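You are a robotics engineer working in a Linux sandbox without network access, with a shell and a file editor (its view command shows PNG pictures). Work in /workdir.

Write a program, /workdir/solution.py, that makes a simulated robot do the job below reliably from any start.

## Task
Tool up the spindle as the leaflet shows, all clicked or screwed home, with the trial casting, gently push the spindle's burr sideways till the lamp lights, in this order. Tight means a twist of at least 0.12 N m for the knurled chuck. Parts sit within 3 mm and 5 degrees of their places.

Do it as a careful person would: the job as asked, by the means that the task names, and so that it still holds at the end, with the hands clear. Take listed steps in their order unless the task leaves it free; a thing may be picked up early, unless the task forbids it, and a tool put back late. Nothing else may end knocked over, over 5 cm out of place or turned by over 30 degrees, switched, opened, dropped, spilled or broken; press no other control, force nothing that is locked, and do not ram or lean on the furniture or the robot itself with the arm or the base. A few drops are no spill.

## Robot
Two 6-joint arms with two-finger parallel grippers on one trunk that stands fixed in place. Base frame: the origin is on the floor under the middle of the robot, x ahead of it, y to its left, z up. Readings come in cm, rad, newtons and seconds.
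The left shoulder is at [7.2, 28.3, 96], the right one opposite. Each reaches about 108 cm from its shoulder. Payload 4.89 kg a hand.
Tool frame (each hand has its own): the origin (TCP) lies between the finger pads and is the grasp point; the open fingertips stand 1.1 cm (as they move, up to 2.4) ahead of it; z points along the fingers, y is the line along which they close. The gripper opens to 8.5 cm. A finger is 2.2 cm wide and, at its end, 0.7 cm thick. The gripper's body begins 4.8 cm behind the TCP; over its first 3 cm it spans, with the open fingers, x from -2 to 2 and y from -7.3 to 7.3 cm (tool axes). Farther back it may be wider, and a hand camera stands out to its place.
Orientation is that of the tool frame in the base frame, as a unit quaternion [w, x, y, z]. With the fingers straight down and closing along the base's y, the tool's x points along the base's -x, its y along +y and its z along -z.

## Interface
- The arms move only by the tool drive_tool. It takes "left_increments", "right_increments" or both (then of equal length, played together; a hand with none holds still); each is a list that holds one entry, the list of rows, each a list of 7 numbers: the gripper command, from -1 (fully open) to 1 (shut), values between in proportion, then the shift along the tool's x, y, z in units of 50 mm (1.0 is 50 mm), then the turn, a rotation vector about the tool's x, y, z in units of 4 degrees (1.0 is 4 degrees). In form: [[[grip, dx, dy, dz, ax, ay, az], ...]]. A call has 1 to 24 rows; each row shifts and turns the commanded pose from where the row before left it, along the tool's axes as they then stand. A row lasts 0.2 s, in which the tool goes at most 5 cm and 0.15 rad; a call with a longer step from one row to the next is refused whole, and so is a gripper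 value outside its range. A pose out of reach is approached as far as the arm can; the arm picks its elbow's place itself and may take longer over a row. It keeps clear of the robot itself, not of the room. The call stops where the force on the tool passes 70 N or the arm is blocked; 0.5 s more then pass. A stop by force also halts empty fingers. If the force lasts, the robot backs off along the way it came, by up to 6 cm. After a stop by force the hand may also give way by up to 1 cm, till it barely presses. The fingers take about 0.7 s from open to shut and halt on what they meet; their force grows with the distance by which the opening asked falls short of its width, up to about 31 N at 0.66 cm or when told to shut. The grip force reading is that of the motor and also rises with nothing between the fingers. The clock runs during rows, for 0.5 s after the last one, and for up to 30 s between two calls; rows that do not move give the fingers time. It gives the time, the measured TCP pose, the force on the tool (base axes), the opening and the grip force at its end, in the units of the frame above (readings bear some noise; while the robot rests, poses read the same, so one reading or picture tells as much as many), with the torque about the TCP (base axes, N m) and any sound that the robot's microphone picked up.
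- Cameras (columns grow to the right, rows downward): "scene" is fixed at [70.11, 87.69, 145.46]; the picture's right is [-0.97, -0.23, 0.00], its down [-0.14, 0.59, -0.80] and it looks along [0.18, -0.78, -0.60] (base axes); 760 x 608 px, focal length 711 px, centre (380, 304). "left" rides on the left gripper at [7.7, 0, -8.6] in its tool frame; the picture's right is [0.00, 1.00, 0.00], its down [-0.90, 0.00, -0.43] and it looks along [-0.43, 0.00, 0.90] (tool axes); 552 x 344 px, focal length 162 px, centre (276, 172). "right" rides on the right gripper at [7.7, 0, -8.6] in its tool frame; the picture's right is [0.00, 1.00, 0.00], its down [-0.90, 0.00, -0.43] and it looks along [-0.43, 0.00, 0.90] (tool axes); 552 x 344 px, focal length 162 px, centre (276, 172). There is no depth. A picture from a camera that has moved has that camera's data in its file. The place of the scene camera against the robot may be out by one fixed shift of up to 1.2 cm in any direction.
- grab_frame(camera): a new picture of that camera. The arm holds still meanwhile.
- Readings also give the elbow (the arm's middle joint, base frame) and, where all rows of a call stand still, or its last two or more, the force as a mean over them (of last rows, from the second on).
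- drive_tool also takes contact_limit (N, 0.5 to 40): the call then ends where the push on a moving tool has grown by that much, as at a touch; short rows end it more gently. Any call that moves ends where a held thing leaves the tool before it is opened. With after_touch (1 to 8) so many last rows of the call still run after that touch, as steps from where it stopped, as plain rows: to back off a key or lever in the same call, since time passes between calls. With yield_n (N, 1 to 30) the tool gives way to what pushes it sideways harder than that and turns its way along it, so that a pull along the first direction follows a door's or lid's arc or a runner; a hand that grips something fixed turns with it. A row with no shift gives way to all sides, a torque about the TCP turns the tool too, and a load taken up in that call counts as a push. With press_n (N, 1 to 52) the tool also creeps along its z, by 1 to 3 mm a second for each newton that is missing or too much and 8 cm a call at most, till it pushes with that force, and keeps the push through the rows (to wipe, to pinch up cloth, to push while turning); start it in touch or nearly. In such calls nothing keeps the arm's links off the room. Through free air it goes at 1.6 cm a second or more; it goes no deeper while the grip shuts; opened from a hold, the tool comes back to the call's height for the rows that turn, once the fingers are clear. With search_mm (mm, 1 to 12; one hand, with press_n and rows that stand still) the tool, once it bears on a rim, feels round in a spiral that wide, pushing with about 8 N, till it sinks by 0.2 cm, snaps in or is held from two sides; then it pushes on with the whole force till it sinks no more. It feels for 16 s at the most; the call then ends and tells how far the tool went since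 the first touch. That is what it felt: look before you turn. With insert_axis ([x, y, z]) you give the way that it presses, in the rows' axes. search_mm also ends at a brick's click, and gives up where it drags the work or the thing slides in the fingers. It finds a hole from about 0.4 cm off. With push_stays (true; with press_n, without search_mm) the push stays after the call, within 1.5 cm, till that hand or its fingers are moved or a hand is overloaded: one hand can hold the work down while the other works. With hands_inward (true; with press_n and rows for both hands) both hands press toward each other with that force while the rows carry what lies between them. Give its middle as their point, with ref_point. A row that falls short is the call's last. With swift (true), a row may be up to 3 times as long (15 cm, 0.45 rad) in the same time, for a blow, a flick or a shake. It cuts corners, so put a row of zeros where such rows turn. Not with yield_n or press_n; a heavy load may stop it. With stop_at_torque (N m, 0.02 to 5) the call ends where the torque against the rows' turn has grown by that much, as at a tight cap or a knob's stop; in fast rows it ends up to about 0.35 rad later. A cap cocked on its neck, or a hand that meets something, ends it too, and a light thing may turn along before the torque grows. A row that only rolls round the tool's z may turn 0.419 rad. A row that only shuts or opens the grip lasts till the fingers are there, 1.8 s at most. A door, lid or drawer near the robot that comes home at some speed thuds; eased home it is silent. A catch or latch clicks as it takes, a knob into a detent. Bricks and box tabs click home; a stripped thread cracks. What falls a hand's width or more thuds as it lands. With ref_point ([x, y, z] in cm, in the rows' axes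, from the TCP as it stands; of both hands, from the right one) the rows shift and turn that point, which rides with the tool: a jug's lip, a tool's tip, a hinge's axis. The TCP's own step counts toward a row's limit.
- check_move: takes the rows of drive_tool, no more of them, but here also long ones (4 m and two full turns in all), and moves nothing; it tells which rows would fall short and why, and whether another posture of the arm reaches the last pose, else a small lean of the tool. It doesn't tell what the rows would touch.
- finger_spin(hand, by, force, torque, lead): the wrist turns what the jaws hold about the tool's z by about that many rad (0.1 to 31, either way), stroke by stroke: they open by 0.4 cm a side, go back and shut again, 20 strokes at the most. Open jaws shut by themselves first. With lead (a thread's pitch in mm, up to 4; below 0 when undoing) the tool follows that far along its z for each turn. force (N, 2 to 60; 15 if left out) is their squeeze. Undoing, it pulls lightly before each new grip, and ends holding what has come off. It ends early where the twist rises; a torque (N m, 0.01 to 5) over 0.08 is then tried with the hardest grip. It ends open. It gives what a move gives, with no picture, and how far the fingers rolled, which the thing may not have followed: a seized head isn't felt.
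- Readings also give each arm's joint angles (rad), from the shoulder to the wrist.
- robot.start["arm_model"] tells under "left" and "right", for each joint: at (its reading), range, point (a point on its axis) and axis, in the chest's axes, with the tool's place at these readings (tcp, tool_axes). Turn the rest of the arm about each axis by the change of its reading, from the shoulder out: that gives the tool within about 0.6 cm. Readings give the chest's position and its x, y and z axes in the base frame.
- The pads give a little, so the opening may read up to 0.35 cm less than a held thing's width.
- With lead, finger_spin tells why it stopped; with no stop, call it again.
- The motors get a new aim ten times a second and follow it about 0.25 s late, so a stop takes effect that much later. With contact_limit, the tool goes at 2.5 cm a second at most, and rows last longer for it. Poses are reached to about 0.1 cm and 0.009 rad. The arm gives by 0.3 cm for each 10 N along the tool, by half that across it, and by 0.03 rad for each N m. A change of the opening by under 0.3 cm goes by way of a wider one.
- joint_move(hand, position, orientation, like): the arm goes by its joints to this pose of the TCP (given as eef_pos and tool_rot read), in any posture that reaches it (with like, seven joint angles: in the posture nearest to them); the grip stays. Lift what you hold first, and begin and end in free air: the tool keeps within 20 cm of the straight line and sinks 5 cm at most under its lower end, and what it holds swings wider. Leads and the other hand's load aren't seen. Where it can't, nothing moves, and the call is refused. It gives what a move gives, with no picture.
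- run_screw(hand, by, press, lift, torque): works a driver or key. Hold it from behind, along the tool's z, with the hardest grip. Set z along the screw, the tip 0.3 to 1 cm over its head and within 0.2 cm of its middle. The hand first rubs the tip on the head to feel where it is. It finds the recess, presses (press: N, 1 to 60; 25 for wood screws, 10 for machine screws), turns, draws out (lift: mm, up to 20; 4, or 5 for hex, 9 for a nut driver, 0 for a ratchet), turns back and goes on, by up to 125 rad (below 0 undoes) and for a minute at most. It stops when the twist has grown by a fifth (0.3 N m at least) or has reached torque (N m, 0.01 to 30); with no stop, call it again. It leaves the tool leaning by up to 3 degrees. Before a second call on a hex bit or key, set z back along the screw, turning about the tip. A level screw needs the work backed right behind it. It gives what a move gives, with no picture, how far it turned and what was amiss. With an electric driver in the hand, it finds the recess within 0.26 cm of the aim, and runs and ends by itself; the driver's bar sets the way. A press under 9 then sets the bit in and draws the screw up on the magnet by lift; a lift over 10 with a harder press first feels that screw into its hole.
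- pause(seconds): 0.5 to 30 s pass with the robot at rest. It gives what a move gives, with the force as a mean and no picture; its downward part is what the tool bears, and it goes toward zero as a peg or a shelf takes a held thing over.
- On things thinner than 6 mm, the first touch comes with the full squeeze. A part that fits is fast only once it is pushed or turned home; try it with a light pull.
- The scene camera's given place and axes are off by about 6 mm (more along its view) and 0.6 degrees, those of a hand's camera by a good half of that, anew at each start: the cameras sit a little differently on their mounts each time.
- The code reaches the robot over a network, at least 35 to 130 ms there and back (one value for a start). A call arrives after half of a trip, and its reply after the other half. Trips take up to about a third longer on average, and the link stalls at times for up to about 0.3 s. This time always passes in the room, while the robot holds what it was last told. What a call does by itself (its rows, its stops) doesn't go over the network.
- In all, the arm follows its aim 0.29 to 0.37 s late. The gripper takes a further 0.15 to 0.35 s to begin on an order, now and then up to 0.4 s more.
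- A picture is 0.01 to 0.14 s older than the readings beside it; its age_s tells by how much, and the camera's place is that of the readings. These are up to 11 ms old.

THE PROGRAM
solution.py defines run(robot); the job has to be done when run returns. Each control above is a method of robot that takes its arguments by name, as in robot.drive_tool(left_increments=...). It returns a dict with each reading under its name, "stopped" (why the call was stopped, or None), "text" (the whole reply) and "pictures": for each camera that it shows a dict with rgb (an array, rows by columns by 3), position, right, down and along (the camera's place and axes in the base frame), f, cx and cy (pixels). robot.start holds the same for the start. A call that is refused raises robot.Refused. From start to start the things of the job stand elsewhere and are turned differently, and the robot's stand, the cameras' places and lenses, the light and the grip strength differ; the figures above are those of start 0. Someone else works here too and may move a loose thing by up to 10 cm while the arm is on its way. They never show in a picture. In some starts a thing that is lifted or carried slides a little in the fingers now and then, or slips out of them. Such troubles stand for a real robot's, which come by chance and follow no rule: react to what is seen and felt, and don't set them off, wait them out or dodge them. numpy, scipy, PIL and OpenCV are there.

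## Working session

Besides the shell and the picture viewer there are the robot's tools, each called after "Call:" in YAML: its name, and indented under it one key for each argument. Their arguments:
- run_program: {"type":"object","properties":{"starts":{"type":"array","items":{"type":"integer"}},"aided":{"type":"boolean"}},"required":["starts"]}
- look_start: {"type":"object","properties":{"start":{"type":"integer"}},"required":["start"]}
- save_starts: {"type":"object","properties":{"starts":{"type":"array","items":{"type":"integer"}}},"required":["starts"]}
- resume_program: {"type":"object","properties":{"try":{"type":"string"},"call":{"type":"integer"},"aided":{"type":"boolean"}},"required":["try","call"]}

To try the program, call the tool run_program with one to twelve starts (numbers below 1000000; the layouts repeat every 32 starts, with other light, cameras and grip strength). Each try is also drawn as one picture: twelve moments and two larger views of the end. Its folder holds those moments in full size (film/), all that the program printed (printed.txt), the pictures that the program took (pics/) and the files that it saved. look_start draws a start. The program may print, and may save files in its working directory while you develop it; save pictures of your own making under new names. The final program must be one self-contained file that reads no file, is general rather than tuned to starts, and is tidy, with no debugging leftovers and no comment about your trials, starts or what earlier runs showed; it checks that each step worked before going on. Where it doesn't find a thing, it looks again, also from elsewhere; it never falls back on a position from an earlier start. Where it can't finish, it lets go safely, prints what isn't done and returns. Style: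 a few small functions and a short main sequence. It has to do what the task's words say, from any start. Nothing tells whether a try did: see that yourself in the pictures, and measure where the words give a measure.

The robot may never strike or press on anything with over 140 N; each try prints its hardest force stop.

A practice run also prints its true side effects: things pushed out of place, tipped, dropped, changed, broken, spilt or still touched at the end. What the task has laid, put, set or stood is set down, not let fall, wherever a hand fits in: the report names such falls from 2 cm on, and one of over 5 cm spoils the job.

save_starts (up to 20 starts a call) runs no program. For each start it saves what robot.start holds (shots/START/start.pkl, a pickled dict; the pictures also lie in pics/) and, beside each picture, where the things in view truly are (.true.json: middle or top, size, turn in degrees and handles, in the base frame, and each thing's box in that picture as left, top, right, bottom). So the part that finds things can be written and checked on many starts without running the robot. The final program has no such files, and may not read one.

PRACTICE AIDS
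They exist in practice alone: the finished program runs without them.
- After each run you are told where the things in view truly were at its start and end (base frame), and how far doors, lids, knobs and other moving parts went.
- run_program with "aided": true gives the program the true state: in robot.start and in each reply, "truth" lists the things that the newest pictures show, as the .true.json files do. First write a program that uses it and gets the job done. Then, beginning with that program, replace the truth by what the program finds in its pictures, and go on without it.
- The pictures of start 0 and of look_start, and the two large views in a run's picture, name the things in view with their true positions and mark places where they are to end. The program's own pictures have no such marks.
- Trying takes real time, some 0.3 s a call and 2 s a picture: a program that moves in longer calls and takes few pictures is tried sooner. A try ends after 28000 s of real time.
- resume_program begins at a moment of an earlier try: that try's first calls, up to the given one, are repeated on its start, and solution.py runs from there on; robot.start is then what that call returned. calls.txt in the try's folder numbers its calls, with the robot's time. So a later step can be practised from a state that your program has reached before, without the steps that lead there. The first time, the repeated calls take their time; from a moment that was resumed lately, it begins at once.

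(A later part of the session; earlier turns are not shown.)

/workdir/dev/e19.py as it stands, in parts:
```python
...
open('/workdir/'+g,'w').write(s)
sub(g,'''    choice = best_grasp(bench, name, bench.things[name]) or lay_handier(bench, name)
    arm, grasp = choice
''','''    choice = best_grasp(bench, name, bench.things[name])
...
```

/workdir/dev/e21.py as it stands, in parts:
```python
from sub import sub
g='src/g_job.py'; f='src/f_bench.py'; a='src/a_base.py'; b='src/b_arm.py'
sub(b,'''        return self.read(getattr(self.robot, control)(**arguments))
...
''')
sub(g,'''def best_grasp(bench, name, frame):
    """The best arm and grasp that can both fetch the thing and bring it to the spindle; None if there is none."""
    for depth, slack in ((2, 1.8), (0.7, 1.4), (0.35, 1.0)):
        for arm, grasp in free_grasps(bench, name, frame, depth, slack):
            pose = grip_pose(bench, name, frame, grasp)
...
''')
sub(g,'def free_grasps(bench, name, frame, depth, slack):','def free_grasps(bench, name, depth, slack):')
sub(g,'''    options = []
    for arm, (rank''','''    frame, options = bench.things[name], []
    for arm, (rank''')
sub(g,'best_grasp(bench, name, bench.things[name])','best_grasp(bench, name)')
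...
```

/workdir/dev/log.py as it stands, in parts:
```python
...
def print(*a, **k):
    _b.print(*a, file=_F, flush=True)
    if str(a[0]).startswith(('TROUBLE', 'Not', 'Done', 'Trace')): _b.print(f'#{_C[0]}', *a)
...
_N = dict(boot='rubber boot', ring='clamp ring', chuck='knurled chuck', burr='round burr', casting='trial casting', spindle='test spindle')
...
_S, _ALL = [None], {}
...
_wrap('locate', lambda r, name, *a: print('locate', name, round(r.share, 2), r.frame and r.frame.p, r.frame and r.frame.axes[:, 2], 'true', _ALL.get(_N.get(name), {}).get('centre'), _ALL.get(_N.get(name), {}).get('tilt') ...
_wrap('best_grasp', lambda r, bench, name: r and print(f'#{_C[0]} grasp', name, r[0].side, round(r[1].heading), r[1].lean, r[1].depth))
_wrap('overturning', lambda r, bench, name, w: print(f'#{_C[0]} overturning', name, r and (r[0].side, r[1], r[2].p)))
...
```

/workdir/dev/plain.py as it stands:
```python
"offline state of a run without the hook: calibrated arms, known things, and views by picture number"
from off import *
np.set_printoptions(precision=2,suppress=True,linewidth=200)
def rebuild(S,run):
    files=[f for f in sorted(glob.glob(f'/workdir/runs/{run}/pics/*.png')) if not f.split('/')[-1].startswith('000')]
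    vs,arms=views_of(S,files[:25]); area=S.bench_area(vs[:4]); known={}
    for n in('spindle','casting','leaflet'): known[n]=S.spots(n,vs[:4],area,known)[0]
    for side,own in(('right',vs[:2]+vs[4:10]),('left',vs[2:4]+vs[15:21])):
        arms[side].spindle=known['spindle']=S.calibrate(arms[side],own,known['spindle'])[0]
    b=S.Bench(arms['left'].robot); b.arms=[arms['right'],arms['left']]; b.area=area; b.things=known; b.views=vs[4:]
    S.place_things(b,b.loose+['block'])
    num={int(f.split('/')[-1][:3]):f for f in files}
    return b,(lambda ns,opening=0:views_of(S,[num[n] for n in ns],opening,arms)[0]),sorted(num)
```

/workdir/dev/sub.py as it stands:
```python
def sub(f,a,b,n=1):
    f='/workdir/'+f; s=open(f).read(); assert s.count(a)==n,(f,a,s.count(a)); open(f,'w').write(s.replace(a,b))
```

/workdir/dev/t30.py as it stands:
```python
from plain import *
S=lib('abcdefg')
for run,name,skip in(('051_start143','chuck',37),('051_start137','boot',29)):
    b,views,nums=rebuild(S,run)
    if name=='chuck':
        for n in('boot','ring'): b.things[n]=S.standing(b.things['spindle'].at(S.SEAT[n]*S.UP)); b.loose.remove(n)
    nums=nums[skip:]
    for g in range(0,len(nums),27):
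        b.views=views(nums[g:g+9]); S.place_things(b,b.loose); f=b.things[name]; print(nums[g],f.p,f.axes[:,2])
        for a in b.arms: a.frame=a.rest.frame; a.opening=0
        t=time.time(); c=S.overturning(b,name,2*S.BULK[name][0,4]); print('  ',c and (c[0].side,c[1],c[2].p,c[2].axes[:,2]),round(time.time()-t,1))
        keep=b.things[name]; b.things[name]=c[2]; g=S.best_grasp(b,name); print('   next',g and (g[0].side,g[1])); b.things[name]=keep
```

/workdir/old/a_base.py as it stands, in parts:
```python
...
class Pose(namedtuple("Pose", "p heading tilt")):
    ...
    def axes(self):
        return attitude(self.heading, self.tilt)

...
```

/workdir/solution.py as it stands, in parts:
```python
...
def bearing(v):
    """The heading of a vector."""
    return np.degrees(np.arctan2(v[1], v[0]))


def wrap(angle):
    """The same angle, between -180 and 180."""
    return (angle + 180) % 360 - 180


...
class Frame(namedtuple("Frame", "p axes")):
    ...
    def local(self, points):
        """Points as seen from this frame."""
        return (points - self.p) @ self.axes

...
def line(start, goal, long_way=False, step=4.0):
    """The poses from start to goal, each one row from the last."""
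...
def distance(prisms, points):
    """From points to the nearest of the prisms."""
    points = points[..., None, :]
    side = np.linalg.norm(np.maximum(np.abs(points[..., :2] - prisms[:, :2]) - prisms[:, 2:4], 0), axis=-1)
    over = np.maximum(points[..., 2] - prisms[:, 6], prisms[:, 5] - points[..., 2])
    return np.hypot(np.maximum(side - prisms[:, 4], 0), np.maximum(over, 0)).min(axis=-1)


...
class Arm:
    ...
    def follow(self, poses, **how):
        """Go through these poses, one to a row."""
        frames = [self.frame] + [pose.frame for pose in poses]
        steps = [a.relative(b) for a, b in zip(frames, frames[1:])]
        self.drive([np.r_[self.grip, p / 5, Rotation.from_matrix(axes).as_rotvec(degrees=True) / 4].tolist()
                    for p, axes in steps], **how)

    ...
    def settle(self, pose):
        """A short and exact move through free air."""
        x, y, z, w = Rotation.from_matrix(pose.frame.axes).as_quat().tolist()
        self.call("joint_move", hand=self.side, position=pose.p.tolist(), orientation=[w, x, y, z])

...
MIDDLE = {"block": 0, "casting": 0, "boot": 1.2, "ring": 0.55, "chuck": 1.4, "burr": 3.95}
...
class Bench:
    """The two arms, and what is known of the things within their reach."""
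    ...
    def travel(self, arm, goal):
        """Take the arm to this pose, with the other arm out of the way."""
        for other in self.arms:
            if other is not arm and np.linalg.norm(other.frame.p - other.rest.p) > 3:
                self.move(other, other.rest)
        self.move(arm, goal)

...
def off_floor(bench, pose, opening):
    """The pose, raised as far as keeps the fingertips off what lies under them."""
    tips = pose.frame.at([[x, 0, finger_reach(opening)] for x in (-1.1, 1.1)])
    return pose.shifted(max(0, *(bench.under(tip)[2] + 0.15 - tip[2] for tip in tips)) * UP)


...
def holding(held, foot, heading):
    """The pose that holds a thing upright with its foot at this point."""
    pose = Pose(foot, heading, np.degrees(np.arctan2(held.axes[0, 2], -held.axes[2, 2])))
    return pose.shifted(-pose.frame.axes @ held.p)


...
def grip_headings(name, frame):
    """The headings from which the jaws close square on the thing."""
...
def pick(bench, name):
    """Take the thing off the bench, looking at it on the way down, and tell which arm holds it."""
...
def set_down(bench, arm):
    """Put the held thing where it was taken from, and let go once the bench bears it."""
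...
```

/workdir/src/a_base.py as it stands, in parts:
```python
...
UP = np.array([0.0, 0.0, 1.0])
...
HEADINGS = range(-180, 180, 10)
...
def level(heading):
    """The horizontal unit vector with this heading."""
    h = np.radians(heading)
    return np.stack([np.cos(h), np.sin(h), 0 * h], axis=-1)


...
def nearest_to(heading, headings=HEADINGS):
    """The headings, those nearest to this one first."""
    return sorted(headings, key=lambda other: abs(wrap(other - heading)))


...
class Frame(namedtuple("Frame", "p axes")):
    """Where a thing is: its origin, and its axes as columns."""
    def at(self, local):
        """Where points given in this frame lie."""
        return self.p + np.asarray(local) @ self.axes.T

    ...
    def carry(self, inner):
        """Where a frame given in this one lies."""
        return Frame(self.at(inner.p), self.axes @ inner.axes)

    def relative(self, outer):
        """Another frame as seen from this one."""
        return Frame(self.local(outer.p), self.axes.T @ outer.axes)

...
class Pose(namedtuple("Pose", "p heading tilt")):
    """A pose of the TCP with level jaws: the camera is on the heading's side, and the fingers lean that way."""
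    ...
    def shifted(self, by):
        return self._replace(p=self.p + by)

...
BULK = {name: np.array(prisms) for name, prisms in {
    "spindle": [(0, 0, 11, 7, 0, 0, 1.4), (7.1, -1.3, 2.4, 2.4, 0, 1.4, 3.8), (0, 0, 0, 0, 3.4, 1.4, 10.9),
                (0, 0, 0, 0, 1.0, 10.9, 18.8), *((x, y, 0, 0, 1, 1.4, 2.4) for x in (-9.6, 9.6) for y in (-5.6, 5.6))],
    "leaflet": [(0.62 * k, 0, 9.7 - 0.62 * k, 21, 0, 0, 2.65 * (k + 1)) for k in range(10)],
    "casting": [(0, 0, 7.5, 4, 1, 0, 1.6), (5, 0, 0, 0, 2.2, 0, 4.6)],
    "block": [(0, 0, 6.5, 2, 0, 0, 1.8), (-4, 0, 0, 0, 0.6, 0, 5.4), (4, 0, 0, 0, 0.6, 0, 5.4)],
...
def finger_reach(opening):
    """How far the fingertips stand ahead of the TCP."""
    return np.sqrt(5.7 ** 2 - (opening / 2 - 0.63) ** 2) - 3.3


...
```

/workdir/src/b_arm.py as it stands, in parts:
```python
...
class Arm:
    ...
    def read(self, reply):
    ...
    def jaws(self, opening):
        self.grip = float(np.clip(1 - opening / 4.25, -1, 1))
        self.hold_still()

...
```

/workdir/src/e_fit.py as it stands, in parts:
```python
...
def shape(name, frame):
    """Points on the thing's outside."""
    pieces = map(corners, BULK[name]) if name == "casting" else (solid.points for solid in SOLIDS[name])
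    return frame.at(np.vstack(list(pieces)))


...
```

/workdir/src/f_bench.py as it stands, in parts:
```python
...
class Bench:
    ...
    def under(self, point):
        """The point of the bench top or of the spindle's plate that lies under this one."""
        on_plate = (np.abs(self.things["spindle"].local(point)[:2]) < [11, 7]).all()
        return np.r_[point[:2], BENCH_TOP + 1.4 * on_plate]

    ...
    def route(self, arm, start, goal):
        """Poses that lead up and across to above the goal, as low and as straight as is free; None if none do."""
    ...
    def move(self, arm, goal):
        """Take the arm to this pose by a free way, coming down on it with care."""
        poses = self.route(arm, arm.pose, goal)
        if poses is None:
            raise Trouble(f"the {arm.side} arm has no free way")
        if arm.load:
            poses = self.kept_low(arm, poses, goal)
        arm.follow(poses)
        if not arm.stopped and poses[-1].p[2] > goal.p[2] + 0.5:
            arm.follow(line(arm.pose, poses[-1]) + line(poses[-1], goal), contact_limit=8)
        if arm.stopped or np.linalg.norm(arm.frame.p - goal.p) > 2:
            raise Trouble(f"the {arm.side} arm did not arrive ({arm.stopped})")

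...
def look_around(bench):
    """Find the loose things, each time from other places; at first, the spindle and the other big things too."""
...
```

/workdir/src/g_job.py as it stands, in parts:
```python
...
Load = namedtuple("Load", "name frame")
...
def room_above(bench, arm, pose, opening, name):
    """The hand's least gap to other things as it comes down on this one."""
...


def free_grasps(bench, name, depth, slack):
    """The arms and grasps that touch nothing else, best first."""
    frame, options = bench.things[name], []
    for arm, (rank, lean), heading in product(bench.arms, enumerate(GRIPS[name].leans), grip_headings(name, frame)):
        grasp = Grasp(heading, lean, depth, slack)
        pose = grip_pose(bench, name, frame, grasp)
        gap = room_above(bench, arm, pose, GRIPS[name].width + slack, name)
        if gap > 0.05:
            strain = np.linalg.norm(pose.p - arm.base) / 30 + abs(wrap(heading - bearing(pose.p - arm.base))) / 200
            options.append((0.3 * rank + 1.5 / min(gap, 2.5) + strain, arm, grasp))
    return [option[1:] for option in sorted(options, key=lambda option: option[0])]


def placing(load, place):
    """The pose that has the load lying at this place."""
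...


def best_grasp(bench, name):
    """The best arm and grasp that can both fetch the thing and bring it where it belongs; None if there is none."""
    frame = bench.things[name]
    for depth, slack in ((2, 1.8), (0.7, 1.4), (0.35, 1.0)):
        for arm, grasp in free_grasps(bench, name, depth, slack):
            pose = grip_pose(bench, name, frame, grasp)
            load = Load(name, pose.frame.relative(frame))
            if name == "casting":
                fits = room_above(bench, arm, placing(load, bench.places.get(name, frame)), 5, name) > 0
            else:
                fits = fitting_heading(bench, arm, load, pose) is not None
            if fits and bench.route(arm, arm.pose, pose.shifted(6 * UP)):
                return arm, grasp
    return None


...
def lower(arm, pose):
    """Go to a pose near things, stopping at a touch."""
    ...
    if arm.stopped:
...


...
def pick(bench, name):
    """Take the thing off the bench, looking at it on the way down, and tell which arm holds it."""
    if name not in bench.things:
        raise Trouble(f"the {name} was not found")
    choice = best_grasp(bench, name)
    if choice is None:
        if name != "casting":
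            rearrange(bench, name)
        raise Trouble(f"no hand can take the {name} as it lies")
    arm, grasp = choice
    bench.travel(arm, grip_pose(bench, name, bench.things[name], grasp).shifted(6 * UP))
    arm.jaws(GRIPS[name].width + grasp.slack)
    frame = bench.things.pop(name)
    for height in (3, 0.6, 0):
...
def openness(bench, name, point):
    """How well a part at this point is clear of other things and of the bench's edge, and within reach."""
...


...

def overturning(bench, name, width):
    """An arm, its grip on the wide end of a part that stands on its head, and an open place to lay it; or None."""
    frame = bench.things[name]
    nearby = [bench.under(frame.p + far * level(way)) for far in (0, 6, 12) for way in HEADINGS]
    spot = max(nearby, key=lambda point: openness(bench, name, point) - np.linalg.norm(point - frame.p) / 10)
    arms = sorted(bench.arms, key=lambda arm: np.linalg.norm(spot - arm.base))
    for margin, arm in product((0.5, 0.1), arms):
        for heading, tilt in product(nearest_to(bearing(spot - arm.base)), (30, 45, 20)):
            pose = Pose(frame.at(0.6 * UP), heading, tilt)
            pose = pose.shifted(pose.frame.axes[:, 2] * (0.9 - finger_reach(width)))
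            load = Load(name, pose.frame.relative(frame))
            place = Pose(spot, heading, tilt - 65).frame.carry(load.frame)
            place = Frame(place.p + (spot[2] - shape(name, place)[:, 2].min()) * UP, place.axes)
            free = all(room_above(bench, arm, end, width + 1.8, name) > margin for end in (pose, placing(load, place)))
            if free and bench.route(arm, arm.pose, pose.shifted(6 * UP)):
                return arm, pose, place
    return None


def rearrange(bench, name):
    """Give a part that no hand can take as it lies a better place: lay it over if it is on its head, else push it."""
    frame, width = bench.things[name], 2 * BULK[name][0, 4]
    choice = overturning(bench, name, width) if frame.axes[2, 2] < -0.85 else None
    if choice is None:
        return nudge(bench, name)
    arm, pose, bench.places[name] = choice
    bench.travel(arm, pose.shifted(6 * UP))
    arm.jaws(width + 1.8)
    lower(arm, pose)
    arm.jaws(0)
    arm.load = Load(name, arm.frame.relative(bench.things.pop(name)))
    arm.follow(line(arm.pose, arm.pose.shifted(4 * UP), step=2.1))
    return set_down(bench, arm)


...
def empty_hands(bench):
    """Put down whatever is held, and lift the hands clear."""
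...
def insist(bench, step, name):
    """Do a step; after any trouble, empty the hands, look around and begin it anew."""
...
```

```bash
cd /workdir && python - <<'E'
import sys,re; sys.path.insert(0,'dev')
from sub import sub
s=open('src/g_job.py').read()
a=s.index('def overturning('); b=s.index('def rearrange(')
s=s[:a]+'''def open_spot(bench, name):
    """A point near the part where it would lie in the open."""
    here = bench.things[name].p
    nearby = [bench.under(here + far * level(way)) for far in (0, 6, 12) for way in HEADINGS]
    return max(nearby, key=lambda point: openness(bench, name, point) - np.linalg.norm(point - here) / 10)


def overturnings(bench, name, opening):
    """Arms and their grips on the wide end of a part that stands on its head, each with a place to lay it."""
    frame, spot = bench.things[name], open_spot(bench, name)
    for margin, (tilt, after), arm in product((0.5, 0.1), ((45, -20), (-10, 55), (30, -35)), bench.arms):
        poses = [Pose(frame.at(0.6 * UP), heading, tilt) for heading in HEADINGS]
        poses = [pose.shifted(pose.frame.axes[:, 2] * (0.7 - finger_reach(opening - 1.8))) for pose in poses]
        pose = max(poses, key=lambda pose: room_above(bench, arm, pose, opening, name))
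        if room_above(bench, arm, pose, opening, name) > margin and bench.route(arm, arm.pose, pose.shifted(6 * UP)):
            load = Load(name, pose.frame.relative(frame))
            for heading in nearest_to(pose.heading):
                lying = Pose(spot, heading, after).frame.carry(load.frame)
                place = Frame(lying.p + (spot[2] - shape(name, lying)[:, 2].min()) * UP, lying.axes)
                if room_above(bench, arm, placing(load, place), opening, name) > 0.5 and best_grasp(bench, name, place):
                    yield arm, pose, place


'''+s[b:]
open('src/g_job.py','w').write(s)
sub('src/g_job.py','''    frame, width = bench.things[name], 2 * BULK[name][0, 4]
    choice = overturning(bench, name, width) if frame.axes[2, 2] < -0.85 else None
''','''    opening = 2 * BULK[name][0, 4] + 1.8
    choice = next(overturnings(bench, name, opening), None) if bench.things[name].axes[2, 2] < -0.85 else None
''')
sub('src/g_job.py','''    arm.jaws(width + 1.8)
    lower(arm, pose)
''','''    arm.jaws(opening)
    lower(arm, pose)
''')
sub('src/g_job.py','''def free_grasps(bench, name, depth, slack):
    """The arms and grasps that touch nothing else, best first."""
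    frame, options = bench.things[name], []
''','''def free_grasps(bench, name, frame, depth, slack):
    """The arms and grasps that touch nothing else, best first."""
    options = []
''')
sub('src/g_job.py','''def best_grasp(bench, name):
    """The best arm and grasp that can both fetch the thing and bring it where it belongs; None if there is none."""
    frame = bench.things[name]
''','''def best_grasp(bench, name, frame):
    """The best arm and grasp that can both fetch the thing and bring it where it belongs; None if there is none."""
''')
sub('src/g_job.py','in free_grasps(bench, name, depth, slack):','in free_grasps(bench, name, frame, depth, slack):')
sub('src/g_job.py','choice = best_grasp(bench, name)\n','choice = best_grasp(bench, name, bench.things[name])\n')
E
sed -i "/^_wrap('overturning'/d; s/lambda r, bench, name: r and print(f'#{_C\[0\]} grasp'/lambda r, bench, name, f: r and print(f'#{_C[0]} grasp'/" dev/log.py; grep -n "best_grasp" dev/*.py | cut -c1-150
cd dev && sed -i 's/c=S.overturning(b,name,2\*S.BULK\[name\]\[0,4\])/c=next(S.overturnings(b,name,2*S.BULK[name][0,4]+1.8),None)/; s/keep=b.things\[name\]; b.things\[name\]=c\[2\]; g=S.best_grasp(b,name)/keep=b.things[name]; g=c and S.best_grasp(b,name,c[2])/' t30.py && python t30.py
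```

```text
dev/e18.py:43:sub('dev/log.py','''_wrap('best_grasp', lambda r, bench, name: print(''','''_wrap('best_grasp', lambda r, bench, name, f: r and print(''
dev/e19.py:63:sub(g,'''    choice = best_grasp(bench, name, bench.things[name]) or lay_handier(bench, name)
dev/e19.py:65:''','''    choice = best_grasp(bench, name, bench.things[name])
dev/e21.py:156:sub(g,'''def best_grasp(bench, name, frame):
dev/e21.py:170:def best_grasp(bench, name):
dev/e21.py:189:sub(g,'best_grasp(bench, name, bench.things[name])','best_grasp(bench, name)')
dev/fake.py:48:_bg=S.best_grasp
dev/fake.py:51:S.best_grasp=bg
dev/log.py:55:_wrap('best_grasp', lambda r, bench, name, f: r and print(f'#{_C[0]} grasp', name, r[0].side, round(r[1].heading), r[1].lean, r[1].depth
dev/sol_039.py:761:def best_grasp(bench, name):
dev/sol_039.py:802:    choice = best_grasp(bench, name)
dev/sol_039.py:1143:_wrap('best_grasp', lambda r, bench, name: r and print(f'#{_C[0]} grasp', name, r[0].side, round(r[1].heading), r[1].lean, r[1].de
dev/solution_046.py:815:def best_grasp(bench, name):
dev/solution_046.py:857:    choice = best_grasp(bench, name)
dev/solution_049.py:821:def best_grasp(bench, name):
dev/solution_049.py:863:    choice = best_grasp(bench, name)
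dev/t29.py:8:    print(S.best_grasp(b,'chuck'))
dev/t30.py:12:        keep=b.things[name]; b.things[name]=c[2]; g=S.best_grasp(b,name); print('   next',g and (g[0].side,g[1])); b.things[name]=keep
170 [84.18 -2.15 77.15] [ 0. -0. -1.]
   ('right', Pose(p=array([84.43, -2.3 , 78.2 ]), heading=-30, tilt=-10), array([ 88.14, -12.62,  76.15]), array([-0.16,  0.89, -0.42])) 1.1
   next ('left', Grasp(heading=np.float64(100.0), lean=75, depth=2, slack=1.8))
276 [84.22 -2.22 77.  ] [ 0.    0.01 -1.  ]
   ('right', Pose(p=array([84.48, -2.36, 78.05]), heading=-30, tilt=-10), array([ 88.19, -12.68,  76.16]), array([-0.17,  0.89, -0.42])) 1.3
   next ('left', Grasp(heading=np.float64(100.69377099255365), lean=75, depth=2, slack=1.8))
382 [84.24 -2.21 77.01] [ 0.01  0.   -1.  ]
   ('right', Pose(p=array([84.5 , -2.35, 78.06]), heading=-30, tilt=-10), array([ 88.21, -12.67,  76.13]), array([-0.17,  0.89, -0.42])) 1.5
   next ('left', Grasp(heading=np.float64(100.5439660658829), lean=75, depth=2, slack=1.8))
103 [95.29  8.25 77.2 ] [ 0. -0. -1.]
   ('left', Pose(p=array([95.13,  9.19, 77.55]), heading=-80, tilt=45), array([89.31, 18.56, 76.91]), array([-0.16,  0.89, -0.42])) 1.4
   next ('left', Grasp(heading=np.float64(280.0), lean=-65, depth=2, slack=1.8))
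217 [87.38 31.35 77.2 ] [-0. -0. -1.]
   ('left', Pose(p=array([87.71, 32.24, 77.55]), heading=-110, tilt=45), array([88.39, 37.18, 76.91]), array([ 0.31,  0.85, -0.42])) 0.8
   next ('left', Grasp(heading=np.float64(250.0), lean=-75, depth=2, slack=1.8))
327 [83.69 55.26 77.17] [-0.03  0.06 -1.  ]
   ('left', Pose(p=array([83.84, 56.24, 77.53]), heading=-100, tilt=45), array([83.7 , 55.16, 76.89]), array([ 0.12,  0.92, -0.37])) 0.5
   next ('left', Grasp(heading=np.float64(262.5442600450859), lean=-65, depth=2, slack=1.8))
```

```bash
cd /workdir/dev && sed -i 's/def bg(b,n)/def bg(b,n,f)/' fake.py && sed -n 46,52p fake.py && cat > x12.py <<'E'
def go(bench):
    name = bench.loose[0]
    empty_hands(bench); look_around(bench)
    insist(bench, screw_on if name == 'chuck' else put_on, name); print('Done', name)
E
python mk2.py 051_start137 x12.py boot ring chuck burr casting; sed -n '70,84p' ../runs/051_start137/calls.txt | tr '\n' ';'
```

```text
    S.calibrate=lambda arm,v,f:(f,1)
    S.check_grip=lambda arm:None; S.holds=lambda arm:arm.load is not None; S.touch_down=td; S.creep=lambda *a,**k:None; S.lamp_is_lit=lambda arm:True
_bg=S.best_grasp
def bg(bench,name,*a):
    r=_bg(bench,name,*a); r and G.append(f'{name} {r[0].side[0]}{r[1].heading:.0f}/{r[1].lean}/{r[1].depth}'); return r
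S.best_grasp=bg
if __name__=='__main__':
{'spindle': array([75., 18., 74.]), 'casting': array([73. , 41.4, 74. ]), 'leaflet': array([112.5,  37.5,  74. ]), 'boot': array([88.2, 14.2, 74. ]), 'block': array([ 86.4, -10.9,  74. ]), 'ring': array([76.1, -8.9, 74. ]), 'chuck': array([76.7,  1.2, 74. ]), 'burr': array([ 85.9, -25.8,  74. ])}
70 155.1 s drive_tool;71 156.2 s drive_tool;72 156.2 s grab_frame;73 158.6 s drive_tool;74 159.5 s drive_tool;75 160.3 s drive_tool;76 161.1 s drive_tool;77 162.0 s drive_tool;78 163.4 s drive_tool;79 164.4 s drive_tool;80 165.7 s drive_tool;81 170.1 s drive_tool;82 174.8 s drive_tool;83 174.8 s grab_frame;84 177.2 s drive_tool;
```

Call:
resume_program:
  try: "051_start137"
  call: 80
  aided: true

```text
start 137: the program ran to its end; ended at 289 s after 57 calls; force stops 0; side effects: none; picture: runs/052_start137/film.png
truly, at the start (base frame, cm): rubber boot middle [88.2, 14.2, 75.6], turned -172.0 degrees; clamp ring middle [76.1, -9.0, 74.5], turned 151.0 degrees; knurled chuck middle [76.7, 1.0, 75.6], turned -19.0 degrees; round burr middle [85.9, -26.0, 76.4], turned -136.0 degrees; trial casting middle [73.0, 41.3, 76.3], turned -161.0 degrees; test spindle middle [75.0, 18.0, 79.4], turned -90.0 degrees; test spindle nose middle [75.0, 18.0, 88.5], turned to 0.0 degrees (shut -4.0, open 4.0); test spindle gimbal middle [75.0, 18.0, 84.6], turned to 0.0 degrees (shut -4.0, open 4.0); barrel burr middle [86.5, -15.0, 76.8], turned -90.0 degrees; tapered burr middle [86.5, -7.0, 76.9], turned -90.0 degrees
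truly, at the end (base frame, cm): rubber boot middle [75.0, 18.0, 85.5], turned -31.0 degrees; clamp ring middle [76.1, -9.0, 74.5], turned 151.0 degrees; knurled chuck middle [76.7, 1.0, 75.6], turned -19.0 degrees; round burr middle [85.9, -26.0, 76.4], turned -136.0 degrees; trial casting middle [73.0, 41.3, 76.3], turned -161.0 degrees; test spindle middle [75.0, 18.0, 79.4], turned -90.0 degrees; test spindle nose middle [75.0, 18.0, 88.5], turned to 0.0 degrees (shut -4.0, open 4.0); tapered burr middle [86.5, -7.0, 76.9], turned -90.0 degrees; barrel burr middle [86.5, -15.0, 76.8], turned -90.0 degrees
truly, parts that move: test spindle nose turns from -4 (shut) to 4 (open) degrees: 0 at the start, 0 to 0 on the way, 0 at the end; test spindle gimbal turns from -4 (shut) to 4 (open) degrees: 0 at the start, 0 to 0 on the way, 0 at the end
#57 Done boot
```

```bash
cd /workdir && cat > dev/x13.py <<'E'
def _lay(bench, name, arm, pose, load, spot, afters):
    for after, heading in product(afters, nearest_to(pose.heading)):
        lying = Pose(spot, heading, after).frame.carry(load.frame)
        place = Frame(lying.p + (spot - lying.at(MIDDLE[name] * UP)) * [1, 1, 0] + (spot[2] - shape(name, lying)[:, 2].min()) * UP, lying.axes)
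        if room_above(bench, arm, placing(load, place), 2 * BULK[name][0, 4] + 1.8, name) > 0.15: yield place

def _stand_on_head(bench, name, spots):
    w = 2 * BULK[name][0, 4]
    for _ in range(6):
        f = bench.things[name]
        if f.axes[2, 2] < -0.9: return True
        try:
            if f.axes[2, 2] > 0.9:
                spot = open_spot(bench, name); arm = pick(bench, name); t = holding(arm.load.frame, 0 * UP, 0).tilt
                for place in _lay(bench, name, arm, arm.pose, arm.load, spot, [t - 80 * np.sign(t)]):
                    if abs(wrap(bearing(place.axes[:, 2]) - bearing(spot - arm.base))) > 50: bench.places[name] = place; break
                set_down(bench, arm)
            else:
                def opts():
                    for spot, arm, h, tilt in product(spots, bench.arms, grip_headings(name, f), (45, 35, 55, -15, -25, -35)):
                        ang = np.degrees(np.arctan2(f.axes[:, 2] @ level(h), f.axes[2, 2])); after = tilt + wrap(ang - 180)
                        pose = Pose(f.at(0.6 * UP), h, tilt); pose = off_floor(bench, pose.shifted(pose.frame.axes[:, 2] * (0.6 - finger_reach(w))), w)
                        if -45 < after < 62 and room_above(bench, arm, pose, w + 1.8, name) > 0.1 and bench.route(arm, arm.pose, pose.shifted(6 * UP)):
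                            for place in _lay(bench, name, arm, pose, Load(name, pose.frame.relative(f)), spot, [after]): yield arm, pose, place
                o = next(opts(), None)
                if o is None: print('Not stageable'); return False
                arm, pose, bench.places[name] = o
                bench.travel(arm, pose.shifted(6 * UP)); arm.jaws(w + 1.8); lower(arm, pose.shifted(0.5 * UP)); arm.settle(pose); arm.jaws(0)
                arm.load = Load(name, arm.frame.relative(bench.things.pop(name))); arm.follow(line(arm.pose, arm.pose.shifted(4 * UP), step=2.1)); set_down(bench, arm)
        except Trouble: pass
        empty_hands(bench); look_around(bench)

def _run(robot):
    bench = Bench(robot); rng = np.random.default_rng(int(abs(robot.start['left_eef_pos'][0]) * 100))
    look_around(bench); sp = bench.things['spindle']
    for name in ('boot', 'chuck'):
        r = BULK[name][0, 4]; spots = [bench.under(sp.at([rng.uniform(-20, 20), rng.uniform(-8, 18), 0])) for _ in range(400)]
        gap = lambda p: min(distance(BULK[o], f.local(p + 1.5 * UP * (p[2] > 75))) for o, f in bench.things.items() if o != name and not (o == 'spindle' and p[2] > 75))
        spots = [p for p in spots if r + 0.3 < gap(p) and (gap(p) < r + 2.5 or p[2] > 75) and distance(BULK['spindle'][1:], sp.local(p + UP)) > r + 1.2 and (p[2] < 75 or (np.abs(sp.local(p)[:2]) < [9.5, 5.5]).all())][:12]
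        print('Done staging', name, _stand_on_head(bench, name, spots), sp.local(bench.things[name].p), _ALL[_N[name]].get('tilt'))
        if name == 'boot': insist(bench, put_on, name)
        else: insist(bench, put_on, 'ring'); insist(bench, screw_on, name)
        print('Done', name); empty_hands(bench)
        if name == 'boot': look_around(bench)
E
cat src/*.py dev/log.py dev/x13.py > solution.py
```

```text
(no output)
```

Call:
run_program:
  starts: [9,15,4]
  aided: true

```text
start 9: the program ran to its end; ended at 1121 s after 459 calls; force stops 0; side effects: none; picture: runs/053_start9/film.png
truly, at the start (base frame, cm): rubber boot middle [88.2, 14.2, 75.6], turned -172.0 degrees; clamp ring middle [76.1, -9.0, 74.5], turned 151.0 degrees; knurled chuck middle [76.7, 1.0, 75.6], turned -19.0 degrees; round burr middle [85.9, -26.0, 76.4], turned -136.0 degrees; trial casting middle [73.0, 41.3, 76.3], turned -161.0 degrees; test spindle middle [75.0, 18.0, 79.4], turned -90.0 degrees; test spindle nose middle [75.0, 18.0, 88.5], turned to 0.0 degrees (shut -4.0, open 4.0); test spindle gimbal middle [75.0, 18.0, 84.6], turned to 0.0 degrees (shut -4.0, open 4.0)
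truly, at the end (base frame, cm): rubber boot middle [75.0, 18.0, 85.5], turned 0.0 degrees; clamp ring middle [75.0, 18.0, 84.5], turned -178.0 degrees; knurled chuck middle [75.0, 18.0, 93.5], turned -72.0 degrees; round burr middle [85.9, -26.0, 76.4], turned -136.0 degrees; trial casting middle [73.0, 41.3, 76.3], turned -161.0 degrees; test spindle middle [75.0, 18.0, 79.4], turned -90.0 degrees; test spindle nose middle [75.0, 18.0, 88.5], turned to -0.0 degrees (shut -4.0, open 4.0); tapered burr middle [86.5, -7.0, 76.9], turned -90.0 degrees; barrel burr middle [86.5, -15.0, 76.8], turned -90.0 degrees
truly, parts that move: test spindle nose turns from -4 (shut) to 4 (open) degrees: 0 at the start, -0.3 to 0.1 on the way, -0 at the end; test spindle gimbal turns from -4 (shut) to 4 (open) degrees: 0 at the start, -0.3 to 0.4 on the way, -0 at the end
#64 TROUBLE the boot is not where it was
#141 Done staging boot True [ 7.63 13.29  3.2 ] 180
#157 TROUBLE no hand can take the boot as it lies
#215 Done boot
#336 Done staging chuck True [-12.65  -7.57   3.15] 180
#386 TROUBLE no hand can take the chuck as it lies
#453 Done chuck

start 15: the program ran to its end; ended at 160 s after 76 calls; force stops 0; side effects: ts boot is still touched; picture: runs/053_start15/film.png
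truly, at the start (base frame, cm): rubber boot middle [79.0, -21.6, 75.6], turned -101.0 degrees; clamp ring middle [72.2, -35.4, 74.5], turned -140.0 degrees; knurled chuck middle [86.5, -5.7, 75.6], turned 98.0 degrees; round burr middle [99.9, -9.2, 76.4], turned -106.0 degrees; trial casting middle [74.5, 32.0, 76.3], turned -16.0 degrees; test spindle middle [75.0, -2.0, 79.4], turned -90.0 degrees; test spindle nose middle [75.0, -2.0, 88.5], turned to 0.0 degrees (shut -4.0, open 4.0); barrel burr middle [86.5, -35.0, 76.8], turned -90.0 degrees; test spindle gimbal middle [75.0, -2.0, 84.6], turned to 0.0 degrees (shut -4.0, open 4.0); tapered burr middle [86.5, -27.0, 76.9], turned -90.0 degrees
truly, at the end (base frame, cm): rubber boot middle [79.2, -21.2, 79.7], turned -26.0 degrees; clamp ring middle [72.2, -35.4, 74.5], turned -140.0 degrees; knurled chuck middle [86.5, -5.7, 75.6], turned 98.0 degrees; trial casting middle [74.5, 32.0, 76.3], turned -16.0 degrees; test spindle middle [75.0, -2.0, 79.4], turned -90.0 degrees; tapered burr middle [86.5, -27.0, 76.9], turned -90.0 degrees; barrel burr middle [86.5, -35.0, 76.8], turned -90.0 degrees; test spindle gimbal middle [75.0, -2.0, 84.6], turned to 0.0 degrees (shut -4.0, open 4.0); test spindle nose middle [75.0, -2.0, 88.5], turned to 0.0 degrees (shut -4.0, open 4.0)
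truly, parts that move: test spindle nose turns from -4 (shut) to 4 (open) degrees: 0 at the start, 0 to 0 on the way, 0 at the end; test spindle gimbal turns from -4 (shut) to 4 (open) degrees: 0 at the start, 0 to 0 on the way, 0 at the end
#74 TROUBLE the right arm did not arrive (None)
#76 TROUBLE the right arm did not arrive (None)
#76 Traceback (most recent call last):
  File "solution.py", line 1305, in run
    try: _run(robot)
         ~~~~^^^^^^^
  File "solution.py", line 1347, in _run
    print('Done staging', name, _stand_on_head(bench, name, spots), sp.local(bench.things[name].p), _ALL[_N[name]].get('tilt'))
                                ~~~~~~~~~~~~~~^^^^^^^^^^^^^^^^^^^^
  File "solution.py", line 1338, in _stand_on_head
    empty_hands(bench); look_around(bench)
    ~~~~~~~~~~~^^^^^^^
  File "solution.py", line 1203, in empty_hands
    set_down(bench, arm)
    ~~~~~~~~^^^^^^^^^^^^
  File "solution.py", line 918, in set_down
    bench.travel(arm, placing(arm.load, place).shifted(5 * UP))
    ~~~~~~~~~~~~^^^^^^^^^^^^^^^^^^^^^^^^^^^^^^^^^^^^^^^^^^^^^^^
  File "solution.py", line 626, in travel
    self.move(arm, goal)
    ~~~~~~~~~^^^^^^^^^^^
  File "solution.py", line 639, in move
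    raise Trouble(f"the {arm.side} arm did not arrive ({arm.stopped})")
<run_path>.Trouble: the right arm did not arrive (None)

start 4: the program ran to its end; ended at 175 s after 76 calls; force stops 0; side effects: ts boot is still touched; picture: runs/053_start4/film.png
truly, at the start (base frame, cm): rubber boot middle [72.0, -26.1, 75.6], turned -24.0 degrees; clamp ring middle [90.1, -3.7, 74.5], turned -95.0 degrees; knurled chuck middle [79.1, -32.5, 75.6], turned 74.0 degrees; round burr middle [85.1, -24.0, 76.4], turned 161.0 degrees; trial casting middle [86.1, 22.9, 76.3], turned -116.0 degrees; test spindle middle [75.0, -2.0, 79.4], turned -90.0 degrees; test spindle nose middle [75.0, -2.0, 88.5], turned to 0.0 degrees (shut -4.0, open 4.0); test spindle gimbal middle [75.0, -2.0, 84.6], turned to 0.0 degrees (shut -4.0, open 4.0); barrel burr middle [86.5, -35.0, 76.8], turned -90.0 degrees; tapered burr middle [86.5, -27.0, 76.9], turned -90.0 degrees
truly, at the end (base frame, cm): rubber boot middle [77.3, -22.8, 79.4], turned -10.0 degrees; clamp ring middle [90.1, -3.7, 74.5], turned -95.0 degrees; knurled chuck middle [79.1, -32.5, 75.6], turned 74.0 degrees; round burr middle [85.1, -24.0, 76.4], turned 161.0 degrees; trial casting middle [86.1, 22.9, 76.3], turned -116.0 degrees; test spindle middle [75.0, -2.0, 79.4], turned -90.0 degrees; tapered burr middle [86.5, -27.0, 76.9], turned -90.0 degrees; barrel burr middle [86.5, -35.0, 76.8], turned -90.0 degrees; test spindle gimbal middle [75.0, -2.0, 84.6], turned to 0.0 degrees (shut -4.0, open 4.0); test spindle nose middle [75.0, -2.0, 88.5], turned to 0.0 degrees (shut -4.0, open 4.0)
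truly, parts that move: test spindle nose turns from -4 (shut) to 4 (open) degrees: 0 at the start, 0 to 0 on the way, 0 at the end; test spindle gimbal turns from -4 (shut) to 4 (open) degrees: 0 at the start, 0 to 0 on the way, 0 at the end
#74 TROUBLE the right arm did not arrive (None)
#76 TROUBLE the right arm did not arrive (None)
#76 Traceback (most recent call last):
  File "solution.py", line 1305, in run
    try: _run(robot)
         ~~~~^^^^^^^
  File "solution.py", line 1347, in _run
    print('Done staging', name, _stand_on_head(bench, name, spots), sp.local(bench.things[name].p), _ALL[_N[name]].get('tilt'))
                                ~~~~~~~~~~~~~~^^^^^^^^^^^^^^^^^^^^
  File "solution.py", line 1338, in _stand_on_head
    empty_hands(bench); look_around(bench)
    ~~~~~~~~~~~^^^^^^^
  File "solution.py", line 1203, in empty_hands
    set_down(bench, arm)
    ~~~~~~~~^^^^^^^^^^^^
  File "solution.py", line 918, in set_down
    bench.travel(arm, placing(arm.load, place).shifted(5 * UP))
    ~~~~~~~~~~~~^^^^^^^^^^^^^^^^^^^^^^^^^^^^^^^^^^^^^^^^^^^^^^^
  File "solution.py", line 626, in travel
    self.move(arm, goal)
    ~~~~~~~~~^^^^^^^^^^^
  File "solution.py", line 639, in move
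    raise Trouble(f"the {arm.side} arm did not arrive ({arm.stopped})")
<run_path>.Trouble: the right arm did not arrive (None)
```

```bash
cd /workdir && for r in 15 4; do grep -A8 '#72 ' runs/053_start$r/log.txt | grep -v fit | cut -c1-520 | tail -7; echo; done; grep -B22 'no hand can take' runs/053_start9/log.txt | grep -v 'fit\|locate' | cut -c1-200
```

```text
  #72 t153.6 r drive2  p[ 78.51 -21.77  80.33] h20 t45 F[ 0.2  0.1 -0.6] w5.2 foot [  4.07 -19.6    3.9 ] 
  #73 look: held boot true-spindle [  4.1 -19.5   5.5] tilt 1 in tool [-0.13 -0.05  1.04]
  #74 t157.8 r drive16  p[ 79.44 -20.48  80.38] h70 t-35 F[-0.3 -0.5  0.2] w5.2 foot [  3.52 -20.68   5.24] 
TROUBLE the right arm did not arrive (None)
  #75 t158.8 r drive1  p[ 79.44 -20.49  80.39] h70 t-35 F[-0.8  0.9  0.7] w5.2 foot [  3.52 -20.69   5.25] 
  #76 t160.3 r drive4  p[ 79.4  -20.58  80.37] h70 t-35 F[ 0.6  0.1 -0.7] w5.2 foot [  3.46 -20.77   5.22] 
TROUBLE the right arm did not arrive (None)

  #72 t168.6 r drive2  p[ 71.29 -26.37  80.29] h20 t45 F[ 0.  -0.2  0.2] w5.05 foot [ -2.97 -24.16   3.86] 
  #73 look: held boot true-spindle [ -3.  -24.1   5.5] tilt 0 in tool [-0.02 -0.01  1.1 ]
  #74 t172.8 r drive16  p[ 77.66 -22.04  80.37] h70 t-35 F[-0.2 -0.6  0.2] w5.05 foot [  1.9  -22.19   5.23] 
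TROUBLE the right arm did not arrive (None)
  #75 t173.7 r drive1  p[ 77.65 -22.04  80.36] h70 t-35 F[0.2 0.4 0.1] w5.05 foot [  1.89 -22.19   5.22] 
  #76 t175.2 r drive4  p[ 77.54 -22.17  80.38] h70 t-35 F[ 0.   0.  -0.2] w5.05 foot [  1.77 -22.32   5.24] 
TROUBLE the right arm did not arrive (None)

  #112 t254.8 r drive10 press=2 p[88.83 13.15 78.19] h-100 t-40 F[0.5 0.4 0.2] w5.2 foot [14.22 -2.56  3.18] 
  #113 t257.5 r drive10 press=2 p[88.84 13.17 77.41] h-100 t-40 F[0.  1.2 0.7] w5.2 foot [14.23 -2.54  2.4 ] 
  #114 t260.2 r drive10 press=2 p[88.84 13.16 77.41] h-100 t-40 F[-0.3 -0.3  1.9] w5.2 foot [14.23 -2.55  2.4 ] 
Done staging boot True [ 7.63 13.29  3.2 ] 180
#141 grasp boot left 250 -65 2
  #144 t333.9 l drive3 conta=8 p[88.62 11.16 83.51] h-110 t45 F[-0.6 -0.1 -0.5] w0.0  
  #146 t338.7 l drive12 conta=4 p[88.51 11.45 77.59] h-110 t45 F[-0.5 -0.3 -0.6] w7.04  
  #148 t342.0 l drive2  p[88.48 11.22 81.39] h-110 t45 F[0.2 0.5 0. ] w5.17 foot [13.26 -7.84  6.97] 
  #149 t345.4 l drive13  p[88.29 22.59 83.28] h-110 t-20 F[ 0.6  0.6 -0.2] w5.17 foot [13.43  4.48  8.11] 
  #150 look: held boot true-spindle [13.8  5.9  7.4] tilt 115 in tool [-0.67 -0.02  2.25]
  #151 t348.0 l drive8 conta=3 p[88.3  22.47 79.54] h-110 t-20 F[-0.6 -0.4 -0.3] w5.17 foot [13.2   4.29  4.37] 
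  #152 t349.0 l drive1  p[88.29 22.47 79.54] h-110 t-20 F[-0.3  0.   0.3] w5.17 foot [13.19  4.29  4.37] 
  #153 t351.7 l drive10 press=2 p[88.26 22.47 78.73] h-110 t-20 F[ 0.5 -0.7 -1.1] w5.17 foot [13.16  4.29  3.56] 
  #154 t354.4 l drive10 press=2 p[88.28 22.46 78.11] h-110 t-20 F[-0.7  0.   2.9] w5.17 foot [13.18  4.29  2.94] 
  #155 t357.1 l drive10 press=2 p[88.28 22.45 78.12] h-110 t-20 F[ 0.3 -0.8  0.5] w5.17 foot [13.18  4.28  2.95] 
TROUBLE no hand can take the boot as it lies
--
  #360 t803.2 r joint0  p[74.22 16.68 91.41] h60 t45 F[-1.3 -0.1 -0.8] w5.81 foot [-0.42 -0.78 15.04] 
  #361 t806.0 r drive10 press=2 p[73.9  16.21 91.34] h60 t45 F[ 0.  -0.4  0.4] w5.81 foot [-0.74 -1.25 14.97] 
  #362 t808.7 r drive10 press=2 p[73.84 16.08 91.39] h60 t45 F[1.1 1.4 0.7] w5.81 foot [-0.8  -1.38 15.02] 
  #363 t811.4 r drive10 press=2 p[73.81 16.06 91.41] h60 t45 F[ 1.8  3.2 -0.1] w5.81 foot [-0.82 -1.4  15.04] 
  #364 t813.3 r joint0  p[74.65 17.61 91.34] h60 t45 F[ 0.   0.4 -0.9] w5.81 foot [-0.02  0.1  14.97] 
  #365 t815.0 r joint0  p[74.68 17.53 90.93] h60 t45 F[ 0.3  0.8 -0.5] w5.81 foot [ 0.01  0.02 14.56] 
  #366 t817.8 r drive10 press=4 yield=1.5 p[74.7  17.51 89.26] h60 t45 F[-0.9  0.4 -0.5] w5.81 foot [ 0.03 -0.   12.89] 
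  #367 t820.5 r drive10 press=4 yield=1.5 p[74.66 17.52 87.57] h60 t45 F[-0.3 -0.6 -1. ] w5.81 foot [-0.01  0.01 11.2 ] 
  #368 t823.2 r drive10 press=4 yield=1.5 p[74.75 17.51 86.29] h60 t45 F[ 0.4 -0.2  2.9] w5.81 foot [ 0.09 -0.    9.92] heard: snap
  #371 look: [('rubber boot', [75.0, 18.0, 85.5], 0), ('clamp ring', [75.0, 18.0, 84.5], 0), ('test spindle', [75.0, 18.0, 79.4], 0), ('test spindle nose', [75.0, 18.0, 88.5], None)] [-0.0, 0.0]
#371 grasp chuck left 290 -90 2
  #375 t848.9 l drive13 conta=4 p[66.88 31.61 77.69] h-70 t45 F[ 0.  -0.3 -0.2] w4.22  
  #377 t851.9 l drive2  p[66.88 31.59 81.66] h-70 t45 F[ 0.1  0.2 -0.3] w2.36 foot [-7.61 12.61  7.1 ] 
  #378 t855.1 l drive12  p[79.06 32.61 81.87] h-70 t-20 F[ 0.1  0.  -0.9] w2.36 foot [ 4.19 14.71  6.65] 
  #379 look: held chuck true-spindle [ 3.6 16.   6. ] tilt 115 in tool [-0.74 -0.02  2.26]
  #380 t857.6 l drive7 conta=3 p[79.27 32.75 78.74] h-70 t-19 F[ 0.2 -0.4 -0.3] w2.36 foot [ 4.25 14.74  3.52] 
  #381 t858.6 l drive1  p[79.27 32.75 78.75] h-70 t-19 F[ 0.1 -0.1 -0.5] w2.36 foot [ 4.25 14.74  3.53] 
  #382 t861.3 l drive10 press=2 p[79.23 32.74 77.92] h-70 t-19 F[ 0.3 -0.9 -0.6] w2.36 foot [ 4.21 14.74  2.7 ] 
  #383 t864.0 l drive10 press=2 p[79.26 32.76 77.35] h-70 t-20 F[-0.5 -0.4  2.2] w2.36 foot [ 4.24 14.76  2.13] 
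  #384 t866.8 l drive10 press=2 p[79.26 32.76 77.36] h-70 t-19 F[-0.4  0.3  0.4] w2.36 foot [ 4.24 14.75  2.14] 
TROUBLE no hand can take the chuck as it lies
```

```bash
cd /workdir && python - <<'E'
import sys; sys.path.insert(0,'dev')
from sub import sub
sub('src/f_bench.py','if not arm.stopped and poses[-1].p[2] > goal.p[2] + 0.5:','if not arm.stopped and abs(poses[-1].p[2] - goal.p[2]) > 0.5:')
sub('src/f_bench.py','by a free way, coming down on it with care.','by a free way, going the last stretch with care.')
E
cat src/*.py dev/log.py dev/x13.py > solution.py
```

```text
(no output)
```

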